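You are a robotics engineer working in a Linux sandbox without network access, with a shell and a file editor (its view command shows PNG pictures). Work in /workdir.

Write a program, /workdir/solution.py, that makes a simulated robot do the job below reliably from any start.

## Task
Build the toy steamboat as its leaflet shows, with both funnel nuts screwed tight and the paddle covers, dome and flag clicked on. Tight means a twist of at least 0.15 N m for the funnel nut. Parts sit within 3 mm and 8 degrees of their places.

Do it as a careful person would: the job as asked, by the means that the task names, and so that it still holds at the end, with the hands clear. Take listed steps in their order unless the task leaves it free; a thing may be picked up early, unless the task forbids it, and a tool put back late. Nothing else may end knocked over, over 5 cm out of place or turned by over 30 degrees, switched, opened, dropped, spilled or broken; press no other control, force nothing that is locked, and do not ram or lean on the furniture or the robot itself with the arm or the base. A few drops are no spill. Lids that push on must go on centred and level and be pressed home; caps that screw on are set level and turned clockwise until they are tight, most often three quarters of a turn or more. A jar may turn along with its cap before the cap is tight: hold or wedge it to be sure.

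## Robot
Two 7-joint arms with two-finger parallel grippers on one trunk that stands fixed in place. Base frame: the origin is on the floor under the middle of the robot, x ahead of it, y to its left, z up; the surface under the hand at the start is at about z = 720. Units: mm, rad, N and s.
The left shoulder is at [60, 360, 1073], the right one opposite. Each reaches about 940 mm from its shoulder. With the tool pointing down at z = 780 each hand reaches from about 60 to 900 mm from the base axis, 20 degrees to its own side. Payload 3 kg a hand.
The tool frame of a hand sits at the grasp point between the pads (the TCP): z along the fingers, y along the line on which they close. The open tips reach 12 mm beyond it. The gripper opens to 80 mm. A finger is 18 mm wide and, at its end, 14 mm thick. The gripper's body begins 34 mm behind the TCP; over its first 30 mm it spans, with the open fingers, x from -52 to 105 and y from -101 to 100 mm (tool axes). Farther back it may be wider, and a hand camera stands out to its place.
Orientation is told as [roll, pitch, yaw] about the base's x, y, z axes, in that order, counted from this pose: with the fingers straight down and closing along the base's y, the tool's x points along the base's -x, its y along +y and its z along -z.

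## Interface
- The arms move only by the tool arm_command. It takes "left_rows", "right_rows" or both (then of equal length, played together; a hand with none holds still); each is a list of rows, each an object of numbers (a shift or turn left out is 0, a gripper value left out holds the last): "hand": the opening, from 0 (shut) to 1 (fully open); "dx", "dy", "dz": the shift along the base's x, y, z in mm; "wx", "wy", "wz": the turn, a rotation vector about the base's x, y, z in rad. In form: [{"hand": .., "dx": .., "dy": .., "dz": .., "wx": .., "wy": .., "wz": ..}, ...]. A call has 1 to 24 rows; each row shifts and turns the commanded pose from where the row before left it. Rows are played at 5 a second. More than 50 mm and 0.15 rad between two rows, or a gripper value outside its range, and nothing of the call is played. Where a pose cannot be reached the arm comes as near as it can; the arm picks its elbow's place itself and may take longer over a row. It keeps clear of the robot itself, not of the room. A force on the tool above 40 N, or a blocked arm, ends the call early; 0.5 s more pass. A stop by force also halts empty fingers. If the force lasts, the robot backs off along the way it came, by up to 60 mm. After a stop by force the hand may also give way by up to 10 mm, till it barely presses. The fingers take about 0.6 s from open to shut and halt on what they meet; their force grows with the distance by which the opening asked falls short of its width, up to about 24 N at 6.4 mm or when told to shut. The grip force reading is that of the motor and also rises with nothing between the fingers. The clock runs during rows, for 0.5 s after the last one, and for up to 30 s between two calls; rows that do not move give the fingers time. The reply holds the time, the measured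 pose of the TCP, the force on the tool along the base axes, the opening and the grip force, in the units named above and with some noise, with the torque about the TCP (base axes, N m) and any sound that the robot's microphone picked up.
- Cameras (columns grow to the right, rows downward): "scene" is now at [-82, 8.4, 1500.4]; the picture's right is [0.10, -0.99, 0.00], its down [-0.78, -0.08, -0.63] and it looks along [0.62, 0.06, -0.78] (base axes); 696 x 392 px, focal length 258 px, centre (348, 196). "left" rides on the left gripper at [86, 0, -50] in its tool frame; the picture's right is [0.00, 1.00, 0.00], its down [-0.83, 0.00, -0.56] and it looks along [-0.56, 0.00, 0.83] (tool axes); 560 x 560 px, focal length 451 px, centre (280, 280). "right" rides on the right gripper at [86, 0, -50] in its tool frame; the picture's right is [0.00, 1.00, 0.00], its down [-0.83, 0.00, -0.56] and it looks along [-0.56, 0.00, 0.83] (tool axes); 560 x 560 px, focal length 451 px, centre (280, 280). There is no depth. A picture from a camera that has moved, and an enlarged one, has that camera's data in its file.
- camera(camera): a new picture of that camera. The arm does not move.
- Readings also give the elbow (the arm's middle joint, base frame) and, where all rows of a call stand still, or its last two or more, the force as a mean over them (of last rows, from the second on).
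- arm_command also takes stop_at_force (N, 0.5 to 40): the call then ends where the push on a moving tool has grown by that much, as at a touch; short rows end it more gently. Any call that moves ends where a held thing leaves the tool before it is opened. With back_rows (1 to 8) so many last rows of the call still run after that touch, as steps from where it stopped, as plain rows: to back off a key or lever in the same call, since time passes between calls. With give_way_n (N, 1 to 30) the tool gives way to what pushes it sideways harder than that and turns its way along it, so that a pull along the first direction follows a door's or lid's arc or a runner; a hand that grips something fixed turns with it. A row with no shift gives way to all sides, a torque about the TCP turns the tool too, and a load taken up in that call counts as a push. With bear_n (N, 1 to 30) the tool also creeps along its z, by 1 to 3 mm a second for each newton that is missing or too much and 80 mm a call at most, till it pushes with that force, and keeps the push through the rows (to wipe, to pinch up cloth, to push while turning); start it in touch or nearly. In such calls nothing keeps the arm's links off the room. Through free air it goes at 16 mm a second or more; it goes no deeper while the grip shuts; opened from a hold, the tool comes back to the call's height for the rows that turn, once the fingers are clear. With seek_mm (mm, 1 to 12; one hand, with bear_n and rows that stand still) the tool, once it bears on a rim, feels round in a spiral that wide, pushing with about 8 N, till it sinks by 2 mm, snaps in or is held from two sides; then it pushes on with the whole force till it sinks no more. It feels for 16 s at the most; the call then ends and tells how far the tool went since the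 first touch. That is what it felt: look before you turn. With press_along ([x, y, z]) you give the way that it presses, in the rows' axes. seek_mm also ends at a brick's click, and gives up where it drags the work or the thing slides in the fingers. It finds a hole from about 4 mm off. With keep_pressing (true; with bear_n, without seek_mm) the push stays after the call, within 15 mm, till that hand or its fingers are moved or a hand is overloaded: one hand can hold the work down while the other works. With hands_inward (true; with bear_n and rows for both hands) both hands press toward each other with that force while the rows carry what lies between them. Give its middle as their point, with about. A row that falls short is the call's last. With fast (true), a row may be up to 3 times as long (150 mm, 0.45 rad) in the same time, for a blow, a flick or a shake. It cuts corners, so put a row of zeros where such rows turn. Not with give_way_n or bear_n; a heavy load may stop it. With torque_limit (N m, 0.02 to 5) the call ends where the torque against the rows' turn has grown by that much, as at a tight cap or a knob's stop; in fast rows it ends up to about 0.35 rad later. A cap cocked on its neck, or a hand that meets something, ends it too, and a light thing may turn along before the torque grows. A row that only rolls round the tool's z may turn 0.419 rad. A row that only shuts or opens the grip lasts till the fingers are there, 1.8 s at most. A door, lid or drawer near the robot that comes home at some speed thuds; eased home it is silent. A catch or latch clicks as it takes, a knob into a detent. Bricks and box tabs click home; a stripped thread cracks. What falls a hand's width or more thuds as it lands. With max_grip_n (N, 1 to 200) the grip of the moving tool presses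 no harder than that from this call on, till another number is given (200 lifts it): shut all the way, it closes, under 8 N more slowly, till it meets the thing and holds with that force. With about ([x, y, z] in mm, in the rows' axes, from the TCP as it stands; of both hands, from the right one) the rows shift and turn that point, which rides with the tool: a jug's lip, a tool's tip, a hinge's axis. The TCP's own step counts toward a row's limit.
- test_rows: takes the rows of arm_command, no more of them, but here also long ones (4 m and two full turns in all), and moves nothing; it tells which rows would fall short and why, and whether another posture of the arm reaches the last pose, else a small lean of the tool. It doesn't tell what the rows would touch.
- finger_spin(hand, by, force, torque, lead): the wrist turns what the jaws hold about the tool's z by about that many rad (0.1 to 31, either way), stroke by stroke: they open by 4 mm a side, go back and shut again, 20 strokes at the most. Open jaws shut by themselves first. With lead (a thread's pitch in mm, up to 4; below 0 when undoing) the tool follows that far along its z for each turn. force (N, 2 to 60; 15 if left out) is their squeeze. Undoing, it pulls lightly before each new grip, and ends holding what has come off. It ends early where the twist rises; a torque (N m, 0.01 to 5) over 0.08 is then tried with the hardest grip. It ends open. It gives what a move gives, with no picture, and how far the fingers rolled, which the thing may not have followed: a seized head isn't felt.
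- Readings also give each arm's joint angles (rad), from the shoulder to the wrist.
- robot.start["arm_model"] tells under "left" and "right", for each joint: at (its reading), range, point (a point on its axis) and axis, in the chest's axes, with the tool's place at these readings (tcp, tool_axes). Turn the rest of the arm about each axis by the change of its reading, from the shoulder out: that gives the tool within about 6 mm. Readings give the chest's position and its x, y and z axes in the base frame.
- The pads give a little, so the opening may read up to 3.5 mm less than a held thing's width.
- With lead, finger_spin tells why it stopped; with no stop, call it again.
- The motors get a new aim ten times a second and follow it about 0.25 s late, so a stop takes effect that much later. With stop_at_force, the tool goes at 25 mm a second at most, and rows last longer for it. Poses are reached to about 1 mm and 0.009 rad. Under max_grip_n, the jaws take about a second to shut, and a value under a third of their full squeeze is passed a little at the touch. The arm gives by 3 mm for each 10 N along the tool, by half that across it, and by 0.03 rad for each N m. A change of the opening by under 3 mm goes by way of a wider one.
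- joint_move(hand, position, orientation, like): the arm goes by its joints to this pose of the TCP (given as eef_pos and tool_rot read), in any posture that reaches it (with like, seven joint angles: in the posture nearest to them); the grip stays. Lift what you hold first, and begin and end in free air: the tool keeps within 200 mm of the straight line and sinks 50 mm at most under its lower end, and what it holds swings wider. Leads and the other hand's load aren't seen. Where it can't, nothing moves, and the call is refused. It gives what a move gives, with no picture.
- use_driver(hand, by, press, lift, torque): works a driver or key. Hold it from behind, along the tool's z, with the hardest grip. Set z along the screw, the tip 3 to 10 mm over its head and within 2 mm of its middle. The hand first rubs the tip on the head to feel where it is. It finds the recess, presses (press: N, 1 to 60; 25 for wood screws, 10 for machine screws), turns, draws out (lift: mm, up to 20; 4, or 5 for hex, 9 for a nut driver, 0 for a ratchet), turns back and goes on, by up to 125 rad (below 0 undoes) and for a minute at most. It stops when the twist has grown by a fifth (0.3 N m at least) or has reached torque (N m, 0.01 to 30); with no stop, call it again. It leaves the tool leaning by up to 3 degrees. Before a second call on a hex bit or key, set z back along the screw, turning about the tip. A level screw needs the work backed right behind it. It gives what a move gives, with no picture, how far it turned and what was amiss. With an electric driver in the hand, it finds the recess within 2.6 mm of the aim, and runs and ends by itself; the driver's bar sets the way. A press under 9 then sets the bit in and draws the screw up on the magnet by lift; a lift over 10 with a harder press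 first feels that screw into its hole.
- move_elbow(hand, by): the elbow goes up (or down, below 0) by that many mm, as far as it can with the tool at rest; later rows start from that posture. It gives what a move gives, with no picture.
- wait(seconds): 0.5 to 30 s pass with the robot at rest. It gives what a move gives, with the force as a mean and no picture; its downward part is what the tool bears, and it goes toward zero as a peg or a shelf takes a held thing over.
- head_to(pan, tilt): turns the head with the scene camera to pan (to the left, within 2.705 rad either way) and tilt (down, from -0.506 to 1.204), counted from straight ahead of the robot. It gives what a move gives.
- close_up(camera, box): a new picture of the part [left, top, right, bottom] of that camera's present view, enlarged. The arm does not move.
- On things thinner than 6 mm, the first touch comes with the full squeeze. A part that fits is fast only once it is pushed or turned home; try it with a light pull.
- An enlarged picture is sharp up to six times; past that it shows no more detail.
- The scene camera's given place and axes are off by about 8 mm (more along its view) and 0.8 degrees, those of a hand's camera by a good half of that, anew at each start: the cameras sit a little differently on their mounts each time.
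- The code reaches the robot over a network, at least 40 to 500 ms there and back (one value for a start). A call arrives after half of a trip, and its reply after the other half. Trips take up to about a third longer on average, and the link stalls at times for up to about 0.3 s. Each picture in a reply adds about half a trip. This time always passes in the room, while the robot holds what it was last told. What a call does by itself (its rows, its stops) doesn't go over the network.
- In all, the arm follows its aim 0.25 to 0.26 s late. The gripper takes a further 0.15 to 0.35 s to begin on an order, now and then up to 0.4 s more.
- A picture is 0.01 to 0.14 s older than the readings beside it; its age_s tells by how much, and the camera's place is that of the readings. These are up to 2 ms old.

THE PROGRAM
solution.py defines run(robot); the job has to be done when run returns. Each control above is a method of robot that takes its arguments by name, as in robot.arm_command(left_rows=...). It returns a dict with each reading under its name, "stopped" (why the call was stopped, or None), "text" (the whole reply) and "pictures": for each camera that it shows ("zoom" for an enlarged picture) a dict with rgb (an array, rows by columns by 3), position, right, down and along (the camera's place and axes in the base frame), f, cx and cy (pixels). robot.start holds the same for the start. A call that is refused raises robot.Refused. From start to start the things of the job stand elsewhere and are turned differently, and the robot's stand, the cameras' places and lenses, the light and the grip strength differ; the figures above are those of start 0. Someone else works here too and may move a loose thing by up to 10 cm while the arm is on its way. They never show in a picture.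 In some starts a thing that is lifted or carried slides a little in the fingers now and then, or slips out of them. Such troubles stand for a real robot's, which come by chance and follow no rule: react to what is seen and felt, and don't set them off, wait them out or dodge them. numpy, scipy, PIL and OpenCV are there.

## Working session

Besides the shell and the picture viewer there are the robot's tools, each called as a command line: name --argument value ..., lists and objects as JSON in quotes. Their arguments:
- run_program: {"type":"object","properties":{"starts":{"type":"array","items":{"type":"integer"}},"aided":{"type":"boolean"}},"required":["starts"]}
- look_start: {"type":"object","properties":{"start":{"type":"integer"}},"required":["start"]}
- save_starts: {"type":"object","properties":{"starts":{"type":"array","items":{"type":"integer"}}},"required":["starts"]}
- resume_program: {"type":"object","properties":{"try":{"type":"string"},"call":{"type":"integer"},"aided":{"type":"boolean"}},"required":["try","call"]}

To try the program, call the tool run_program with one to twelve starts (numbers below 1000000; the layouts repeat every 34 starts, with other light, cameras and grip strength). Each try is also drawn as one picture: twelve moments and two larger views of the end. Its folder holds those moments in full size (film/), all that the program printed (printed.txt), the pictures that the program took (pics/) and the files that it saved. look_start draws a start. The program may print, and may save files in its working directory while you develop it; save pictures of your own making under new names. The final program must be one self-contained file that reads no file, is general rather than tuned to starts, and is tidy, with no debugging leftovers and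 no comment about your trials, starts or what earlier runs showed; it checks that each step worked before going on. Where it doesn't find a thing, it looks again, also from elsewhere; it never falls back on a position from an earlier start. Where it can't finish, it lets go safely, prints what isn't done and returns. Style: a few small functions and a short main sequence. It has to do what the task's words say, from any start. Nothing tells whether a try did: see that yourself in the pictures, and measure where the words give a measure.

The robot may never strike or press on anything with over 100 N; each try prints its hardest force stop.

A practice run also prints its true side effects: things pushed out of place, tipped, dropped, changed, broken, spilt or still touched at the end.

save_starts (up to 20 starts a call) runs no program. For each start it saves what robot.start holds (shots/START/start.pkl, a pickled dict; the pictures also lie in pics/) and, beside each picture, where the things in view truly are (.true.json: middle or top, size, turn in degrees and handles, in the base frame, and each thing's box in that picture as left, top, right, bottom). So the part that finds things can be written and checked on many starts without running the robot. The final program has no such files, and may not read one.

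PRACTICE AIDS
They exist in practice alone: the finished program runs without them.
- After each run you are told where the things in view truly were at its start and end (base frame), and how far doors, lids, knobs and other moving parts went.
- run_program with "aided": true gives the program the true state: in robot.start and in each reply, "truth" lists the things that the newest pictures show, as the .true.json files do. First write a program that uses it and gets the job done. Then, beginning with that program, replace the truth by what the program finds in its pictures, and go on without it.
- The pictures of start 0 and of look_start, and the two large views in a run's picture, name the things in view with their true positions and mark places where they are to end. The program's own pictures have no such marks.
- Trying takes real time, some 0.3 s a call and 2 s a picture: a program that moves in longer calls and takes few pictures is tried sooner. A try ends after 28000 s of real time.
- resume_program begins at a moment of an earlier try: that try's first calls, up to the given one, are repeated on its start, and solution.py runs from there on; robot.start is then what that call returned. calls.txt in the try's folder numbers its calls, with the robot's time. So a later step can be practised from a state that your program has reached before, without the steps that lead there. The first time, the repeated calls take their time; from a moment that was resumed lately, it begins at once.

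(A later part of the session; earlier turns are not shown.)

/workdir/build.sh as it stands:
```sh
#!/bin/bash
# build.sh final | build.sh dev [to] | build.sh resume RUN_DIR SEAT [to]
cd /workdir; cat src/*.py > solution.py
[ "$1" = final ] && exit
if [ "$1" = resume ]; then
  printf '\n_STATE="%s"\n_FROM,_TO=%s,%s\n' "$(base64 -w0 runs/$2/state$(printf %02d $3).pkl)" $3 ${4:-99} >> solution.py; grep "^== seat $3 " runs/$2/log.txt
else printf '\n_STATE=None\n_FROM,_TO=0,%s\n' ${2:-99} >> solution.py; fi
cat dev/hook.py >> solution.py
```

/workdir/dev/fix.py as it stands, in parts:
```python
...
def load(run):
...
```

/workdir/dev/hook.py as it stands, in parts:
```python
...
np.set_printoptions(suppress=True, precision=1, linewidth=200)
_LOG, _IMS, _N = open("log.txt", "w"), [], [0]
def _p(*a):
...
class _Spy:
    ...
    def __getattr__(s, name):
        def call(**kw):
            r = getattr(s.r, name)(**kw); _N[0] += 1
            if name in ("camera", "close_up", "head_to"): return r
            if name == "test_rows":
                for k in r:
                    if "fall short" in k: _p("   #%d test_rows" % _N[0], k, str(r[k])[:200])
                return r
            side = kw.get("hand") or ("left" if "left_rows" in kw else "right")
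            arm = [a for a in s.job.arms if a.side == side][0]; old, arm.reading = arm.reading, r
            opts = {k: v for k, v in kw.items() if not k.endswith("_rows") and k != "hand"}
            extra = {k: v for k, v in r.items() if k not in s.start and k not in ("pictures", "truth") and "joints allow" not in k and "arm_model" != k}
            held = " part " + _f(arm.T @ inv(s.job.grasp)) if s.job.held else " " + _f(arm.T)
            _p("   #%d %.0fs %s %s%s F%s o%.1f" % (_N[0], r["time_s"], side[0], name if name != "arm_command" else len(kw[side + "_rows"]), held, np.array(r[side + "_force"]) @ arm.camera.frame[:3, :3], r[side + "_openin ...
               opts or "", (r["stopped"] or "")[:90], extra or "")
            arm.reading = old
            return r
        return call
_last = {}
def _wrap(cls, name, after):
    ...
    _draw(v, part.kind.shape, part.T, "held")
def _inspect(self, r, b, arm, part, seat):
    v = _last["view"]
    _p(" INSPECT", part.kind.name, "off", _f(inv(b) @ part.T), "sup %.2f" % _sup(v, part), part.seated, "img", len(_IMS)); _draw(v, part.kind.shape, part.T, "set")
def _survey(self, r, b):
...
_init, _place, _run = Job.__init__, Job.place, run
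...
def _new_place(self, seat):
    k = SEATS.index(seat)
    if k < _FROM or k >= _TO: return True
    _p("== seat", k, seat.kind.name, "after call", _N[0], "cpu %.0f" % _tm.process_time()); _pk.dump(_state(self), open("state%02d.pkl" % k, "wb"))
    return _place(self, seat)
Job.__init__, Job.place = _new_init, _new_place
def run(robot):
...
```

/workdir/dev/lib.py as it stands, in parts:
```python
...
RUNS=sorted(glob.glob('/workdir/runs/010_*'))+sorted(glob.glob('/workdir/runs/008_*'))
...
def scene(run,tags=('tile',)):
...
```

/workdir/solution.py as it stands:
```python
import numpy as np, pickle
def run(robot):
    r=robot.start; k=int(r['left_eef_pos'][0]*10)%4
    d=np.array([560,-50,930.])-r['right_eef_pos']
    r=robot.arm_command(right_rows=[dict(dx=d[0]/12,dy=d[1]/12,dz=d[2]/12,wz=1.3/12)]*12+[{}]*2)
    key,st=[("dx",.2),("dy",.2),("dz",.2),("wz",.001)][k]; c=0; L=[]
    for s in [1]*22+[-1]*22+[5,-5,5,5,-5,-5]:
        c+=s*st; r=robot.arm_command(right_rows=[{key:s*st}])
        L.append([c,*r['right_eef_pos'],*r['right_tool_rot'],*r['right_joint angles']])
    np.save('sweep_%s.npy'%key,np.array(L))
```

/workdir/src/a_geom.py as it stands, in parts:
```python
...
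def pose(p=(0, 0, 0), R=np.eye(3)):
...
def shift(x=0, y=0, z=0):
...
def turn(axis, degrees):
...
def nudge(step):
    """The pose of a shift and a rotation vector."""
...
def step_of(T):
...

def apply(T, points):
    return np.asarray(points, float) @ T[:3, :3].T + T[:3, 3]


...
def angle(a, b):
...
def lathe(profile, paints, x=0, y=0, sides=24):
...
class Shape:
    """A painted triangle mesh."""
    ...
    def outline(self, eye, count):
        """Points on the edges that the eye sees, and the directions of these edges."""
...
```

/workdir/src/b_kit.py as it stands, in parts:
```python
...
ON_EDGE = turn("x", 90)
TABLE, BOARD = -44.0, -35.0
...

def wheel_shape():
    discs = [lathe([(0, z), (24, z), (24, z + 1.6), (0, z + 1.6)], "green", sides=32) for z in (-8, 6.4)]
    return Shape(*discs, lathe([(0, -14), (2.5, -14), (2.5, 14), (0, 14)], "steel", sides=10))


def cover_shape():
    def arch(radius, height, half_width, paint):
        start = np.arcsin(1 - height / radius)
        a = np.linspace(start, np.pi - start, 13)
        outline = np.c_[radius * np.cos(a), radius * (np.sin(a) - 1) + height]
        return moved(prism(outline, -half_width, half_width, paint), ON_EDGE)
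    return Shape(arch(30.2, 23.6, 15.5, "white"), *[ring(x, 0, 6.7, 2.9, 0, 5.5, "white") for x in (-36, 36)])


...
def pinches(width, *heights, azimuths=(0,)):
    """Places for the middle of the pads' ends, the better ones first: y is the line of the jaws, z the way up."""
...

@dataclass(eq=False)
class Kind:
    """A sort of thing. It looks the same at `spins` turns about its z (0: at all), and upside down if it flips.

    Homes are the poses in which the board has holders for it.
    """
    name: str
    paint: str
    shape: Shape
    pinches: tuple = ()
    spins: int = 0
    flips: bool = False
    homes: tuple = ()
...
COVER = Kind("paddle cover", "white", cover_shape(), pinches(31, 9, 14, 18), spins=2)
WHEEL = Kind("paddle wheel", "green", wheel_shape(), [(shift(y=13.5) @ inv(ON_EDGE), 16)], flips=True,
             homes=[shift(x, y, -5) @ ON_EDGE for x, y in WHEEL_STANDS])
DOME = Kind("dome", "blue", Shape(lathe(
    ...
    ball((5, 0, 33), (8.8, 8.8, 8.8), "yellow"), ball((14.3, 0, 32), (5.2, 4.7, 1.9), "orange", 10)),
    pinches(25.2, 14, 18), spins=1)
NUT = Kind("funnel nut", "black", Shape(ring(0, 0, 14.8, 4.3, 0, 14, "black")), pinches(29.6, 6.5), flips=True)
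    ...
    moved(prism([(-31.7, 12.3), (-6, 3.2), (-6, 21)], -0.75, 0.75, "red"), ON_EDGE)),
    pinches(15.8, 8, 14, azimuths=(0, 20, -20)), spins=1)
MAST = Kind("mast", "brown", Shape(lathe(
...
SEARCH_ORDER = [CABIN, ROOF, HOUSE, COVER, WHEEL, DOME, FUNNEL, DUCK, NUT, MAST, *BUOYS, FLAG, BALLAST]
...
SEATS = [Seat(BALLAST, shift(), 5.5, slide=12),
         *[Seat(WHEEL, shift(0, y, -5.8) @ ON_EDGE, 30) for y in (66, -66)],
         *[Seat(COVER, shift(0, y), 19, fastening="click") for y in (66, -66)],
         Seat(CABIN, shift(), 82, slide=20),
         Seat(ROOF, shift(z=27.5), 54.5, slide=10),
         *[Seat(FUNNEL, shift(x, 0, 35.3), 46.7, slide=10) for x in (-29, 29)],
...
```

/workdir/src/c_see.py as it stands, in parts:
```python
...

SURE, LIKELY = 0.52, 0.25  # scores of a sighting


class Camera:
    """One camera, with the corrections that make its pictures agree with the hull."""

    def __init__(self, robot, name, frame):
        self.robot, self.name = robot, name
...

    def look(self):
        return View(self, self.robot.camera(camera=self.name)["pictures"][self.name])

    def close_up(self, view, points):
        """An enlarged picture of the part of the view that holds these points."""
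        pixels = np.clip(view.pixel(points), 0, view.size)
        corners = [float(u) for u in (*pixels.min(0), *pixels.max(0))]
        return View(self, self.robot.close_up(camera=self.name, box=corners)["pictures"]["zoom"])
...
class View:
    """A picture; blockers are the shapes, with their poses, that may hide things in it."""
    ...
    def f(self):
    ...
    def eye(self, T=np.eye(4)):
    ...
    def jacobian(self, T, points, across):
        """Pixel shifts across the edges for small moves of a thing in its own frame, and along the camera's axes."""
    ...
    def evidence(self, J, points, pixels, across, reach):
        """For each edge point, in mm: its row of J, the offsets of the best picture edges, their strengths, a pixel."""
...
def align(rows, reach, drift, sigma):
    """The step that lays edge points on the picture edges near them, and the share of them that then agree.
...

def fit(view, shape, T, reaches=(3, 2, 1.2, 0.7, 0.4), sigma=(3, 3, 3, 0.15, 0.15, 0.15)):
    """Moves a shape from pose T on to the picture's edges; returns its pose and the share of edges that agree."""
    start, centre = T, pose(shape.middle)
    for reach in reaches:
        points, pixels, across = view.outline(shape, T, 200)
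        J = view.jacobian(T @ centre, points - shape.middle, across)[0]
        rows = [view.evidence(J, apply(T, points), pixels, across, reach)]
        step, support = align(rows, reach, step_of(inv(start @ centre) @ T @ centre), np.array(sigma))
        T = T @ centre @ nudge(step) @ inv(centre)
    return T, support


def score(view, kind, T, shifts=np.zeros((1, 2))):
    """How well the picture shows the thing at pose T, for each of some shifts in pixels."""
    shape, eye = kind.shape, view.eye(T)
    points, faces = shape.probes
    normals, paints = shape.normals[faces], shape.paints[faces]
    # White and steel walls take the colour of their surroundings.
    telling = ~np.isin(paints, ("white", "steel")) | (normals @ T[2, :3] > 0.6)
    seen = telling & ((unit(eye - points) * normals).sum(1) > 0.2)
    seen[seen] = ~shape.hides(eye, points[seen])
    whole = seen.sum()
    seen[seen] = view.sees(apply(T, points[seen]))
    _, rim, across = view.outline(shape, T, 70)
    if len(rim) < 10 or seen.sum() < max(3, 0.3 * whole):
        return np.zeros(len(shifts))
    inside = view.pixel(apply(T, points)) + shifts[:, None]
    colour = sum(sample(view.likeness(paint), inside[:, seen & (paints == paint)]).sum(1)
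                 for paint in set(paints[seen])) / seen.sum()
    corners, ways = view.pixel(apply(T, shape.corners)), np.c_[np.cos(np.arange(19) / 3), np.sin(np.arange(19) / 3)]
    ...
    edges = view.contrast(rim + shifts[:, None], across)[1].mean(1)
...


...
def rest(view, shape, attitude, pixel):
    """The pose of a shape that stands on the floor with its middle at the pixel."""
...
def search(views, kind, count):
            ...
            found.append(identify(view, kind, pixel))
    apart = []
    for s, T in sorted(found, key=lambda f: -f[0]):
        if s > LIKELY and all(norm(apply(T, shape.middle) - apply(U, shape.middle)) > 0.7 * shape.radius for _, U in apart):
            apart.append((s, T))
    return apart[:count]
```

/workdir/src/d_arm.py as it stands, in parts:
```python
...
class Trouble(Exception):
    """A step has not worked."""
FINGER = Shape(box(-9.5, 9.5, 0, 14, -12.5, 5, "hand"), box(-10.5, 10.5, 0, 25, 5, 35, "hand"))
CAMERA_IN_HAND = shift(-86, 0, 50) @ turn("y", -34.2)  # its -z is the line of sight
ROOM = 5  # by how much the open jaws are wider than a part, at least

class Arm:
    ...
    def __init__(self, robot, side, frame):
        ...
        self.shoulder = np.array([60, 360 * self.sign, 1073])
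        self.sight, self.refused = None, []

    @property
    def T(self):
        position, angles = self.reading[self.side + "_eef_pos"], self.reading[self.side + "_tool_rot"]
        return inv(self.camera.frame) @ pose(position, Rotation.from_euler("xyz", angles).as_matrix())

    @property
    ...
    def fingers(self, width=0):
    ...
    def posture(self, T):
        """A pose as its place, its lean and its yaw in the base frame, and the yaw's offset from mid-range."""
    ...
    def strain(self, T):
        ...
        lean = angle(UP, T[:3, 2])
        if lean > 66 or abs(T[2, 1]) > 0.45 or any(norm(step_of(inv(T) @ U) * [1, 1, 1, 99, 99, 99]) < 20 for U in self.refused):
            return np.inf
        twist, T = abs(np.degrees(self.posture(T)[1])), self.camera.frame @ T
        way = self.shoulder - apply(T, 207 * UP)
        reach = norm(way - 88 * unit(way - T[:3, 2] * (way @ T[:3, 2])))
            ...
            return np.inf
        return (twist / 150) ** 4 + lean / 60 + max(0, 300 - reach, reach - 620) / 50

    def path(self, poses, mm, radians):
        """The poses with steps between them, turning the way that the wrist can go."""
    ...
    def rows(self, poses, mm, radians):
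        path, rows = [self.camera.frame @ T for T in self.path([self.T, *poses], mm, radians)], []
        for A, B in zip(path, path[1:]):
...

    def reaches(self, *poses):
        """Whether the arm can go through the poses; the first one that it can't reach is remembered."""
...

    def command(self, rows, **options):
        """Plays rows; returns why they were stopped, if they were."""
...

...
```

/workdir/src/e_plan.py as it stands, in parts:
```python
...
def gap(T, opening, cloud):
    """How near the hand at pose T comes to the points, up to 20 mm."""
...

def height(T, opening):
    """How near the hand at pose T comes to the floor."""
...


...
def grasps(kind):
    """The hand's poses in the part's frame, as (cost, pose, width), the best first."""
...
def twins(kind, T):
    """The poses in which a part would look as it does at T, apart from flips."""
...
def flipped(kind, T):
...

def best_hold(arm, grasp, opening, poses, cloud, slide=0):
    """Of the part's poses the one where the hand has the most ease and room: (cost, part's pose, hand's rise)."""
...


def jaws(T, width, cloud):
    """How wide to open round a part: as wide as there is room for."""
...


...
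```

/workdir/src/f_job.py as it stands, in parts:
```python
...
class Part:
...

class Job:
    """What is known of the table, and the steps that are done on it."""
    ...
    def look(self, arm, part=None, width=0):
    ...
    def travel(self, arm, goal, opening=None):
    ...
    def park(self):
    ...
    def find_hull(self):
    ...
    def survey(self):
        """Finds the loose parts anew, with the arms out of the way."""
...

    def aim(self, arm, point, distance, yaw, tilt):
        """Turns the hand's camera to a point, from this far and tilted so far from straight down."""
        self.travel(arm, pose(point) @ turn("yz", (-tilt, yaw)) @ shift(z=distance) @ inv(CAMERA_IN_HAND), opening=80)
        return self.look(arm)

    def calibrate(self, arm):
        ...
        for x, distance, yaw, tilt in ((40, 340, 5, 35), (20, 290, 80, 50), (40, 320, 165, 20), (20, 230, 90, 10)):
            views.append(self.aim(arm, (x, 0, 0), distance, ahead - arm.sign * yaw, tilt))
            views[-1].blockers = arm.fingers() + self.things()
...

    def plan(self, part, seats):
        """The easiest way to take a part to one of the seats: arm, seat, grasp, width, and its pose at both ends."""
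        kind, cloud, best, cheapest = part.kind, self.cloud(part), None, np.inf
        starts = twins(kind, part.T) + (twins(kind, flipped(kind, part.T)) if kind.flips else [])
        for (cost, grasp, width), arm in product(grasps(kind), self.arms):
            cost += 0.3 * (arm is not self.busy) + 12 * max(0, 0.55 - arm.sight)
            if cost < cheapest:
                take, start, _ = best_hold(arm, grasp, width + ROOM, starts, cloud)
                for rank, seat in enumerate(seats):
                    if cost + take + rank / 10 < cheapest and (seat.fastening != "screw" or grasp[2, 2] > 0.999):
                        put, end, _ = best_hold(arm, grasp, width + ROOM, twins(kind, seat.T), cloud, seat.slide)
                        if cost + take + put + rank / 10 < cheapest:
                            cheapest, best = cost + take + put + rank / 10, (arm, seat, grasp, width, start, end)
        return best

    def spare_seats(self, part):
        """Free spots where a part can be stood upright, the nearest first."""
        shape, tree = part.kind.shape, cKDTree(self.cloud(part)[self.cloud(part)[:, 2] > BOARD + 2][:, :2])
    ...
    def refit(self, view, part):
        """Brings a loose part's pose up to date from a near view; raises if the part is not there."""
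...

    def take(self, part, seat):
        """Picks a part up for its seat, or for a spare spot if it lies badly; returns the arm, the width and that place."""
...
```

```bash
cd /workdir
python - <<'E'
def sub(f,a,b):
    s=open(f).read(); assert a in s,(f,a); open(f,'w').write(s.replace(a,b,1))
def between(f,a,b,new):
    s=open(f).read(); i=s.index(a); j=s.index(b,i) if b else len(s); open(f,'w').write(s[:i]+new+s[j:])
K='src/b_kit.py'
between(K,'def wheel_shape','def cover_shape','')
sub(K,'''WHEEL = Kind("paddle wheel", "green", wheel_shape(), [(shift(y=13.5) @ inv(ON_EDGE), 16)], flips=True,
''','''WHEEL = Kind("paddle wheel", "green", Shape(
    lathe([(0, -8), (24, -8), (24, 8), (0, 8)], "green", sides=32),
    lathe([(0, -14), (2.5, -14), (2.5, 14), (0, 14)], "steel", sides=10)),
    [(shift(y=13.5) @ inv(ON_EDGE), 16)], flips=True,
''')
sub(K,'pinches(25.2, 14, 18), spins=1)','pinches(25.2, 14, 18) + [(shift(-1, 0, 17) @ turn("z", 90), 30)], spins=1)')
sub(K,'pinches(15.8, 8, 14, azimuths=(0, 20, -20)), spins=1)','pinches(15.8, 8, 14, azimuths=(0, 20, -20)) + [(shift(-11.9, 0, 12) @ turn("z", 90), 39.6)], spins=1)')
C='src/c_see.py'
sub(C,'''    def look(self):
        return View(self, self.robot.camera(camera=self.name)["pictures"][self.name])
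''','''    def look(self):
        reply = self.robot.camera(camera=self.name)
        picture = reply["pictures"][self.name]
        if self.name != "scene":  # The arm's own reading tells the camera's place better than the picture does.
            picture = dict(picture, position=(hand_pose(reply, self.name) @ CAMERA_IN_HAND)[:3, 3])
        return View(self, picture)
''')
sub(C,'''SURE, LIKELY = 0.52, 0.25  # scores of a sighting
''','''SURE, LIKELY = 0.52, 0.25  # scores of a sighting
CAMERA_IN_HAND = shift(-86, 0, 50) @ turn("y", -34.2)  # its -z is the line of sight


def hand_pose(reply, side):
    return pose(reply[side + "_eef_pos"], Rotation.from_euler("xyz", reply[side + "_tool_rot"]).as_matrix())
''')
between(C,'def fit(','def score(','''def fit(view, shape, T, reaches=(3, 2, 1.2, 0.7, 0.4), sigma=(3, 3, 3, 0.15, 0.15, 0.15), pivot=None):
    """Moves a shape from pose T on to the picture's edges; returns its pose and the share of edges that agree.

    Sigma tells how freely it shifts along and turns about the axes of a pivot, which is its middle by default.
    """
    start, pivot = T, pose(shape.middle) if pivot is None else pivot
    for reach in reaches:
        points, pixels, across = view.outline(shape, T, 200)
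        J = view.jacobian(T @ pivot, apply(inv(pivot), points), across)[0]
        rows = [view.evidence(J, apply(T, points), pixels, across, reach)]
        step, support = align(rows, reach, step_of(inv(start @ pivot) @ T @ pivot), np.array(sigma))
        T = T @ pivot @ nudge(step) @ inv(pivot)
    return T, support


''')
A='src/d_arm.py'
sub(A,'CAMERA_IN_HAND = shift(-86, 0, 50) @ turn("y", -34.2)  # its -z is the line of sight\n','')
sub(A,'''        self.sight, self.refused = None, []
''','''        self.aim = hand_pose(robot.start, side)  # where the motors are told to be, in the base frame
        self.sight, self.refused, self.heard = None, [], ""
''')
sub(A,'''        position, angles = self.reading[self.side + "_eef_pos"], self.reading[self.side + "_tool_rot"]
        return inv(self.camera.frame) @ pose(position, Rotation.from_euler("xyz", angles).as_matrix())
''','''        return inv(self.camera.frame) @ hand_pose(self.reading, self.side)
''')
sub(A,'''self.path([self.T, *poses], mm, radians)], []''','''self.path([inv(self.camera.frame) @ self.aim, *poses], mm, radians)], []''')
between(A,'    def command(',None,'''    def note(self, reply):
        self.reading, self.aim = reply, hand_pose(reply, self.side)
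        self.heard += reply["text"]

    def command(self, rows, goal=None, **options):
        """Plays rows that lead to a goal; returns why they were stopped, if they were."""
        for k in range(0, len(rows), 24):
            self.note(self.robot.arm_command(**{self.side + "_rows": rows[k:k + 24]}, **options))
            if self.reading["stopped"]:
                return self.reading["stopped"]
        # A single arrival is off by chance; only a part of its error is worth making up for.
        if goal is not None and apart(goal, self.T) < 3:
            self.aim = self.camera.frame @ goal @ nudge(0.35 * step_of(inv(goal) @ self.T))

    def move(self, *poses, opening=None):
        rows = self.rows(poses, 45, 0.14)
        if opening is not None:
            rows[0]["hand"] = min(opening / 80, 1)
        stopped = self.command(rows + [{}], poses[-1])
        if stopped or apart(self.T, poses[-1]) > 8:
            raise Trouble(f"the {self.side} arm did not arrive ({stopped})")

    def feel(self, T, force, mm=4):
        """Goes gently to a pose, or till it touches something; returns whether it did."""
        return bool(self.command(self.rows([T], mm, 0.05), T, stop_at_force=force))

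    def centre(self, T):
        """Goes gently to a pose, and tries again while it is off sideways."""
        for _ in range(5):
            if self.feel(T, 5) or norm((self.T - T)[:2, 3]) < 0.5:
                return

    def seek(self, force):
        """Feels round for the hole under what the hand holds."""
        self.command([{}] * 3, bear_n=force, seek_mm=3, press_along=[0, 0, -1])

    def grip(self, opening):
        self.command([{"hand": min(opening / 80, 1)}, {}, {}], inv(self.camera.frame) @ self.aim)


''')
sub('src/a_geom.py','''def apply(T''','''def apart(A, B):
    """The distance of two poses, a degree counting as a mm."""
    return norm(step_of(inv(A) @ B) * [1, 1, 1, 57, 57, 57])


def apply(T''')
sub(A,'any(norm(step_of(inv(T) @ U) * [1, 1, 1, 99, 99, 99]) < 20 for U in self.refused)','any(apart(T, U) < 12 for U in self.refused)')
sub(A,'''        twist, T = abs(np.degrees(self.posture(T)[1])), self.camera.frame @ T
''','''        twist, change, T = abs(np.degrees(self.posture(T)[1])), angle(T[:3, 0], self.T[:3, 0]), self.camera.frame @ T
''')
sub(A,'''reach - 620) / 50
''','''reach - 620) / 50 + min(change, 20) / 80
''')
sub(C,'''    apart = []
    for s, T in sorted(found, key=lambda f: -f[0]):
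        if s > LIKELY and all(norm(apply(T, shape.middle) - apply(U, shape.middle)) > 0.7 * shape.radius for _, U in apart):
            apart.append((s, T))
    return apart[:count]''','''    kept = []
    for s, T in sorted(found, key=lambda f: -f[0]):
        if s > LIKELY and all(norm(apply(T, shape.middle) - apply(U, shape.middle)) > 0.7 * shape.radius for _, U in kept):
            kept.append((s, T))
    return kept[:count]''')
P='src/e_plan.py'
between(P,'def best_hold','def jaws','''def best_hold(arm, grasp, opening, poses, cloud, slide=0, limit=np.inf):
    """Of the part's poses the one where the hand has the most ease and room: (cost, part's pose, hand's rise)."""
    best = limit, None, 0
    for strain, T in sorted(((arm.strain(T @ grasp), T) for T in poses), key=lambda s: s[0]):
        for rise in np.arange(slide, -1, -1) if strain + 0.15 < best[0] else ():
            hand = shift(z=rise) @ T @ grasp
            if height(hand, opening) < 1 or (room := gap(hand, opening, cloud)) < 0.7:
                break
            cost = strain + rise / 5 + 1.5 / room
            if cost < best[0] and gap(hand @ shift(z=25), opening, cloud) > 0.7:
                best = cost, T, rise
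    return best if best[1] is not None else (np.inf, None, 0)


''')
J='src/f_job.py'
between(J,'    def plan(','    def spare_seats','''    def plan(self, part, seats):
        """The easiest way to take a part to one of the seats, or None."""
        kind, best, cheapest, cloud = part.kind, None, np.inf, self.cloud(part)
        here, there = near(cloud, part.T), [near(cloud, seat.T) for seat in seats]
        starts = twins(kind, part.T) + (twins(kind, flipped(kind, part.T)) if kind.flips else [])
        for (cost, grasp, width), arm in product(grasps(kind), self.arms):
            cost += 0.3 * (arm is not self.busy) + 12 * max(0, 0.55 - arm.sight)
            take, start, _ = best_hold(arm, grasp, width + ROOM, starts * (cost < cheapest), here, 0, cheapest - cost)
            for rank, (seat, cloud) in enumerate(zip(seats, there)):
                so_far = cost + take + rank / 10
                if so_far < cheapest and (seat.fastening != "screw" or grasp[2, 2] > 0.999):
                    put, end, _ = best_hold(arm, grasp, width + ROOM, twins(kind, seat.T), cloud, seat.slide, cheapest - so_far)
                    if so_far + put < cheapest:
                        cheapest, best = so_far + put, Plan(arm, grasp, width, start, seat, end)
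        return best

''')
sub(P,'def height(','''def near(cloud, T):
    return cloud[(norm(cloud[:, :2] - T[:2, 3], axis=1) < 190) & (cloud[:, 2] > T[2, 3] - 30)]


def height(''')
sub(J,'''class Job:''','''@dataclass
class Plan:
    """An arm takes a part that lies at `start` with this grasp and sets it down in a seat, at `end`."""
    arm: Arm
    grasp: np.ndarray
    width: float
    start: np.ndarray
    seat: Seat
    end: np.ndarray


class Job:''')
sub(J,'def aim(self','def look_at(self'); sub(J,'self.aim(arm','self.look_at(arm')
between(J,'    def take(',None,'''    def approach(self, part, seat):
        """Brings a hand over the part and sees it from there; returns the plan for it."""
        seen = False
        for _ in range(10):
            plan = self.plan(part, [seat]) or self.plan(part, self.spare_seats(part))
            if not plan and seen:
                raise Trouble(f"there is no way to grasp the {part.kind.name}")
            if not plan:
                arm = self.arms[int(part.T[0, 3] < 20)]
                self.refit(self.look_at(arm, apply(part.T, part.kind.shape.middle), 230, 90 - 20 * arm.sign, 25, part), part)
                seen = True
                continue
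            arm, hand, end = plan.arm, plan.start @ plan.grasp, plan.end @ plan.grasp
            if seen and arm is self.busy and apart(arm.T, hand @ shift(z=50)) < 18:
                return plan
            if arm.reaches(hand @ shift(z=50), hand, shift(z=40) @ hand, shift(z=plan.seat.lead + 25) @ end, end):
                self.travel(arm, hand @ shift(z=50), opening=jaws(hand, plan.width, self.cloud(part)))
                self.refit(self.look(arm, part), part)
                seen = True
        raise Trouble(f"no hand gets over the {part.kind.name}")

    def take(self, part, plan):
        arm, hand = plan.arm, plan.start @ plan.grasp
        opening = jaws(hand, plan.width, self.cloud(part))
        if abs(arm.opening - opening) > 2:
            arm.grip(opening)
        arm.centre(hand @ shift(z=30)) if opening < plan.width + 10 else arm.feel(hand @ shift(z=30), 6)
        if arm.feel(hand, 6) and apart(arm.T, hand) > 3:
            arm.refused.append(hand)
            raise Trouble(f"the hand met something on its way to the {part.kind.name}")
        # The jaws will centre the part and square it.
        self.grasp = plan.grasp @ nudge(step_of(inv(hand) @ arm.T) * [1, 0, 1, 0, 1, 0])
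        arm.grip(0)
        if not -5 < arm.opening - plan.width < 2.5:
            arm.grip(opening)
            raise Trouble(f"the jaws did not close on the {part.kind.name}")
        self.held = part
        arm.feel(shift(z=20) @ arm.T, 15, mm=5)

    # Setting it down.

    def check_grasp(self, arm, width):
        """Sees how the part now sits between the fingers."""
        part, shape = self.held, self.held.kind.shape
        if arm.opening < width - 7:
            self.held = None
            self.parts.remove(part)
            raise Trouble(f"the {part.kind.name} slipped out of the fingers")
        view, hand, fits = self.look(arm, part, width), arm.T, []
        for slip in [np.eye(4)] + [shift(z=-mm) @ turn("y", a) for mm, a in product((0, 3, 6), (0, 10, -10))][1:]:
            grasp = self.grasp @ inv(slip)
            T, support = fit(view, shape, hand @ inv(grasp), (2, 1.2, 0.8, 0.5, 0.3), (2, 0.3, 2, 0.01, 0.03, 0.01), grasp)
            fits.append((support + 0.05 * (not fits), T))
        part.T = max(fits, key=lambda f: f[0])[1]
        self.grasp = inv(part.T) @ hand

    def hover(self, plan):
        """Carries the held part to just over its seat; returns its pose in the seat and how high to let it go."""
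        arm, seat, cloud = plan.arm, plan.seat, near(self.cloud(self.held), plan.seat.T)
        for count in range(4):
            _, end, rise = best_hold(arm, self.grasp, plan.width + ROOM, twins(seat.kind, seat.T), cloud, seat.slide)
            if end is None:
                raise Trouble(f"the {seat.kind.name} sits askew in the fingers")
            over = shift(z=max(seat.lead, rise) + 16) @ end @ self.grasp
            if count and apart(arm.T, over) < 7:
                return end, rise
            self.travel(arm, over)
            self.check_grasp(arm, plan.width)
        raise Trouble(f"the {seat.kind.name} keeps shifting in the fingers")

    def lower(self, plan, end, rise):
        """Feels the held part on to its mate and down; returns how high over its seat it then is."""
        arm, seat = plan.arm, plan.seat

        def above():
            return (arm.T @ inv(self.grasp))[2, 3] - end[2, 3]

        arm.centre(shift(z=max(seat.lead + 3, rise)) @ end @ self.grasp)
        if rise < seat.lead + 3:
            arm.feel(shift(z=rise or -3) @ end @ self.grasp, 5, mm=2.5)
        for _ in range(2):
            if above() > rise + (14 if seat.fastening == "screw" else 3):
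                arm.seek(8)
                if above() > rise + 2:
                    arm.feel(shift(z=(rise or -3) - above()) @ arm.T, 8, mm=2.5)
        return above()

    def fasten(self, plan):
        arm = plan.arm
        if plan.seat.fastening == "click":
            arm.feel(shift(z=-12) @ arm.T, 25, mm=1.5)
        if plan.seat.fastening == "screw":
            for _ in range(3):
                arm.note(self.robot.finger_spin(hand=arm.side, by=-25 * -1, force=20, torque=0.22, lead=1.5))
                if "tight" in arm.reading["text"] or "twist" in arm.reading["text"]:
                    break

    def let_go(self, arm, width):
        self.held.T = arm.T @ inv(self.grasp)
        arm.grip(min(jaws(arm.T, width, self.cloud(self.held)), width + 8))
        self.held = None
        arm.move(arm.T @ shift(z=45))

    def inspect(self, arm, part, seat, end):
        """Sees where the part that was let go has come to rest."""
        view = self.look(arm, part)
        part.T = max((fit(view, part.kind.shape, T) for T in (end, part.T)), key=lambda f: f[1])[0]
        part.seated = seat in SEATS

    def recover(self):
        arm = self.busy
        if self.held:
            arm.move(shift(z=20) @ arm.T)
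            raise Trouble("held")
        arm.move(arm.T @ shift(z=40))

    def place(self, seat):
        for _ in range(5):
            try:
                if not any(part.kind is seat.kind and not part.seated for part in self.parts):
                    self.survey()
                part = next(part for part in self.parts if part.kind is seat.kind and not part.seated)
                plan = self.approach(part, seat)
                self.take(part, plan)
                end, rise = self.hover(plan)
                self.lower(plan, end, rise)
                self.fasten(plan)
                self.let_go(plan.arm, plan.width)
                self.inspect(plan.arm, part, plan.seat, end)
                if part.seated:
                    return
            except Trouble as trouble:
                print(trouble)
                self.recover()


def run(robot):
    job = Job(robot)
    job.find_hull()
    job.survey()
    for arm in job.arms:
        job.calibrate(arm)
    for seat in SEATS:
        job.place(seat)
    job.park()
''')
sub(J,'def look_at(self, arm, point, distance, yaw, tilt):','def look_at(self, arm, point, distance, yaw, tilt, part=None):')
sub(J,'''opening=80)
        return self.look(arm)''','''opening=80)
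        return self.look(arm, part)''')
H='dev/hook.py'
sub(H,'''if k not in s.start and''','''if "mean force" not in k and k not in s.start and''')
sub(H,'''def _inspect(self, r, b, arm, part, seat):
    v = _last["view"]
''','''def _inspect(self, r, b, arm, part, seat, end):
    v = _last["view"]; b = end
''')
sub(H,'''_LOG, _IMS''','''import builtins as _b
def print(*a, **k):
    _b.print(*a, **k)
    if "file" not in k: _b.print("PRINT", *a, file=_LOG, flush=True)
_LOG, _IMS''')
sub(H,'''            arm.reading = old
''','''            arm.reading = old
            if name == "finger_spin" or "seek_mm" in kw or "click" in r["text"]: _p("      TEXT", " / ".join(l for l in r["text"].split("\\n") if not l.startswith(("left_", "right_", "chest", "head", "time")))[:700])
''')
E
cat > dev/p1.py <<'E'
exec(open('/workdir/dev/lib.py').read())
st=pickle.load(open('/workdir/shots/0/start.pkl','rb'))
class R: start=st
job=Job(R)
cam,V,info=scene(RUNS[0]); job.leaflet=shift(-13,136,TABLE)
for a in job.arms: a.camera.frame=cam.frame; a.sight=.6
job.parts=[Part([k for k in SEARCH_ORDER if k.name==n][0],T) for n,T in pickle.load(open("/tmp/parts0.pkl","rb"))]
for seat in SEATS:
    t=time.time(); part=[p for p in job.parts if p.kind is seat.kind and not p.seated][0]
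    pl=job.plan(part,[seat])
    if pl:
        job.busy=pl.arm
        c,_,rise=best_hold(pl.arm,pl.grasp,pl.width+ROOM,[pl.end],job.cloud(part),seat.slide)
        print(seat.kind.name,pl.arm.side,step_of(pl.grasp),'take',step_of(pl.start@pl.grasp),'put',step_of(pl.end@pl.grasp),'rise',rise,'gap %.1f'%gap(shift(z=rise)@pl.end@pl.grasp,pl.width+ROOM,job.cloud(part)),'%.1fs'%(time.time()-t))
    else: print(seat.kind.name,'NONE','%.1fs'%(time.time()-t))
    part.T,part.seated=seat.T,True
E
OMP_NUM_THREADS=1 python dev/p1.py
```

```text
Traceback (most recent call last):
  File "/workdir/dev/p1.py", line 10, in <module>
    pl=job.plan(part,[seat])
  File "<string>", line 1013, in plan
TypeError: can't multiply sequence by non-int of type 'numpy.bool'
```

```bash
cd /workdir && python - <<'E'
def sub(f,a,b):
    s=open(f).read(); assert a in s,(f,a); open(f,'w').write(s.replace(a,b,1))
J='src/f_job.py'
sub(J,'''            take, start, _ = best_hold(arm, grasp, width + ROOM, starts * (cost < cheapest), here, 0, cheapest - cost)
''','''            if cost > cheapest:
                continue
            take, start, _ = best_hold(arm, grasp, width + ROOM, starts, here, 0, cheapest - cost)
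''')
sub(J,'by=-25 * -1','by=25')
H='dev/hook.py'
sub(H,'''    return _place(self, seat)
''','''    if "_probe" in globals() and _probe(self): raise SystemError("probe done")
    return _place(self, seat)
''')
E
cat > dev/probe1.py <<'E'
def _probe(job):
    if abs(job.robot.start['right_eef_pos'][0]-621.5)>.05: return
    arm=job.arms[1]; E=shift(122,-45.3,0)@turn('z',10.05)
    job.travel(arm,E@shift(0,-32,40),opening=0)
    for z in (8,3,-2,-6,-10,-14,-18,-21):
        arm.move(E@shift(0,-30,z)); arm.feel(E@shift(0,-8,z),2.5,mm=1)
        _p("PROBE",step_of(inv(E)@arm.T)[:3].round(1),arm.opening); arm.move(E@shift(0,-30,z))
    arm.move(E@shift(0,-30,60))
    return True
E
OMP_NUM_THREADS=1 python dev/p1.py; ./build.sh dev; cat dev/probe1.py >> solution.py
```

```text
ballast left [ 0.   0.  28.5  0.   0.   0. ] take [ 208.94 -198.32   -6.48   -0.     -0.      1.57] put [ 0.    0.   28.5   0.    0.    0.26] rise 12 gap 3.0 2.0s
paddle wheel left [ 0.   21.5   0.   -1.57  0.    0.  ] take [-210.45 -129.02   14.78    0.02    0.      0.02] put [ 0.  66.  15.7  0.   0.  -0. ] rise 0 gap 3.7 0.2s
paddle wheel left [ 0.   21.5   0.   -1.57  0.    0.  ] take [-210.81 -209.08   14.63    0.02    0.      0.01] put [  0.  -66.   15.7   0.    0.   -0. ] rise 0 gap 3.7 0.3s
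paddle cover NONE 0.2s
paddle cover left [ 0.  0. 17.  0.  0.  0.] take [-330.22 -123.27  -26.87    0.     -0.      1.18] put [  0. -66.  17.   0.   0.   0.] rise 0 gap 5.1 0.1s
cabin left [35.14  0.   29.13  0.    0.7   0.  ] take [  65.35 -132.79   -5.8    -0.01    0.7     0.03] put [35.14  0.   29.13  0.    0.7   0.  ] rise 0 gap 9.7 1.2s
roof left [ 0.   0.  13.2  0.   0.   0. ] take [  35.03 -218.29  -14.01    0.01   -0.     -0.  ] put [ 0.   0.  40.7  0.   0.   0. ] rise 0 gap 3.2 0.2s
funnel left [ 0.  0. 28.  0.  0.  0.] take [-360.25 -235.37  -15.92    0.01   -0.      1.57] put [-29.     0.    63.3    0.     0.     1.57] rise 0 gap 10.5 0.2s
funnel left [ 0.  0. 28.  0.  0.  0.] take [ -55.01 -268.32  -15.97    0.      0.      1.57] put [29.    0.   63.3   0.    0.    1.57] rise 0 gap 10.2 0.2s
funnel nut left [ 0.   0.  14.5  0.   0.   0. ] take [ -90.7  -150.15  -20.46    0.     -0.      1.57] put [-29.     0.    83.1    0.     0.     1.57] rise 0 gap 5.9 0.1s
funnel nut NONE 0.3s
wheelhouse right [ 0.  0. 43.  0.  0.  0.] take [-188.26 -275.42    2.63    0.04    0.41   -2.81] put [83.    0.   43.    0.    0.    2.88] rise 0 gap 4.9 1.0s
duck right [ 0.    0.   22.    0.    0.    3.14] take [289.46 163.77 -21.99  -0.    -0.     0.29] put [132.     0.    22.     0.     0.     3.14] rise 0 gap 4.5 0.1s
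mast right [ 0.  0. 56.  0.  0.  0.] take [286.13  51.98  20.98  -0.    -0.     1.57] put [173.     0.    56.     0.     0.     1.57] rise 0 gap 10.2 0.1s
dome right [ 0.   0.  13.8  0.   0.   0. ] take [ 279.94 -205.98  -20.8     0.01   -0.02    1.57] put [83.    0.   55.8   0.    0.    2.88] rise 0 gap 4.8 0.2s
flag right [ 0.    0.   16.    0.    0.    3.14] take [ 378.51 -228.97  -27.99    0.      0.     -1.87] put [173.     0.    82.     0.     0.     3.14] rise 0 gap 6.0 0.2s
orange lifebuoy left [ 0.   0.  13.5  0.   0.   0. ] take [ 121.09 -209.19  -21.51    0.     -0.01    1.57] put [-82.     0.    13.5    0.     0.     2.62] rise 1 gap 2.5 1.9s
white lifebuoy right [ 0.   0.  13.5  0.   0.   0. ] take [ 436.42 -187.92  -28.46    0.09   -0.14    1.59] put [-82.     0.    24.5    0.     0.     2.62] rise 0 gap 3.4 1.5s
purple lifebuoy right [ 0.   0.  13.5  0.   0.   0. ] take [401.76 -62.75 -30.49   0.    -0.01   1.57] put [-82.     0.    35.5    0.     0.     2.62] rise 0 gap 4.0 0.6s
```

```bash
cd /workdir && python - <<'E'
def sub(f,a,b):
    s=open(f).read(); assert a in s,(f,a); open(f,'w').write(s.replace(a,b,1))
sub('src/f_job.py','''            arm.move(shift(z=20) @ arm.T)
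            raise Trouble("held")
''','''            self.let_go(arm, arm.opening)
''')
sub('dev/hook.py','''def run(robot):
''','''def run(robot):
    global _FROM, _TO
    _FROM, _TO = globals().get("_SPANS", {}).get(robot.start["right_eef_pos"][0], (_FROM, _TO))
''')
E
./build.sh dev; cat dev/probe1.py >> solution.py; echo '_SPANS={521.2:(0,5),504.0:(0,5),561.6:(5,11),523.8:(5,11),574.7:(11,19),534.1:(11,19)}' >> solution.py
```

```text
(no output)
```

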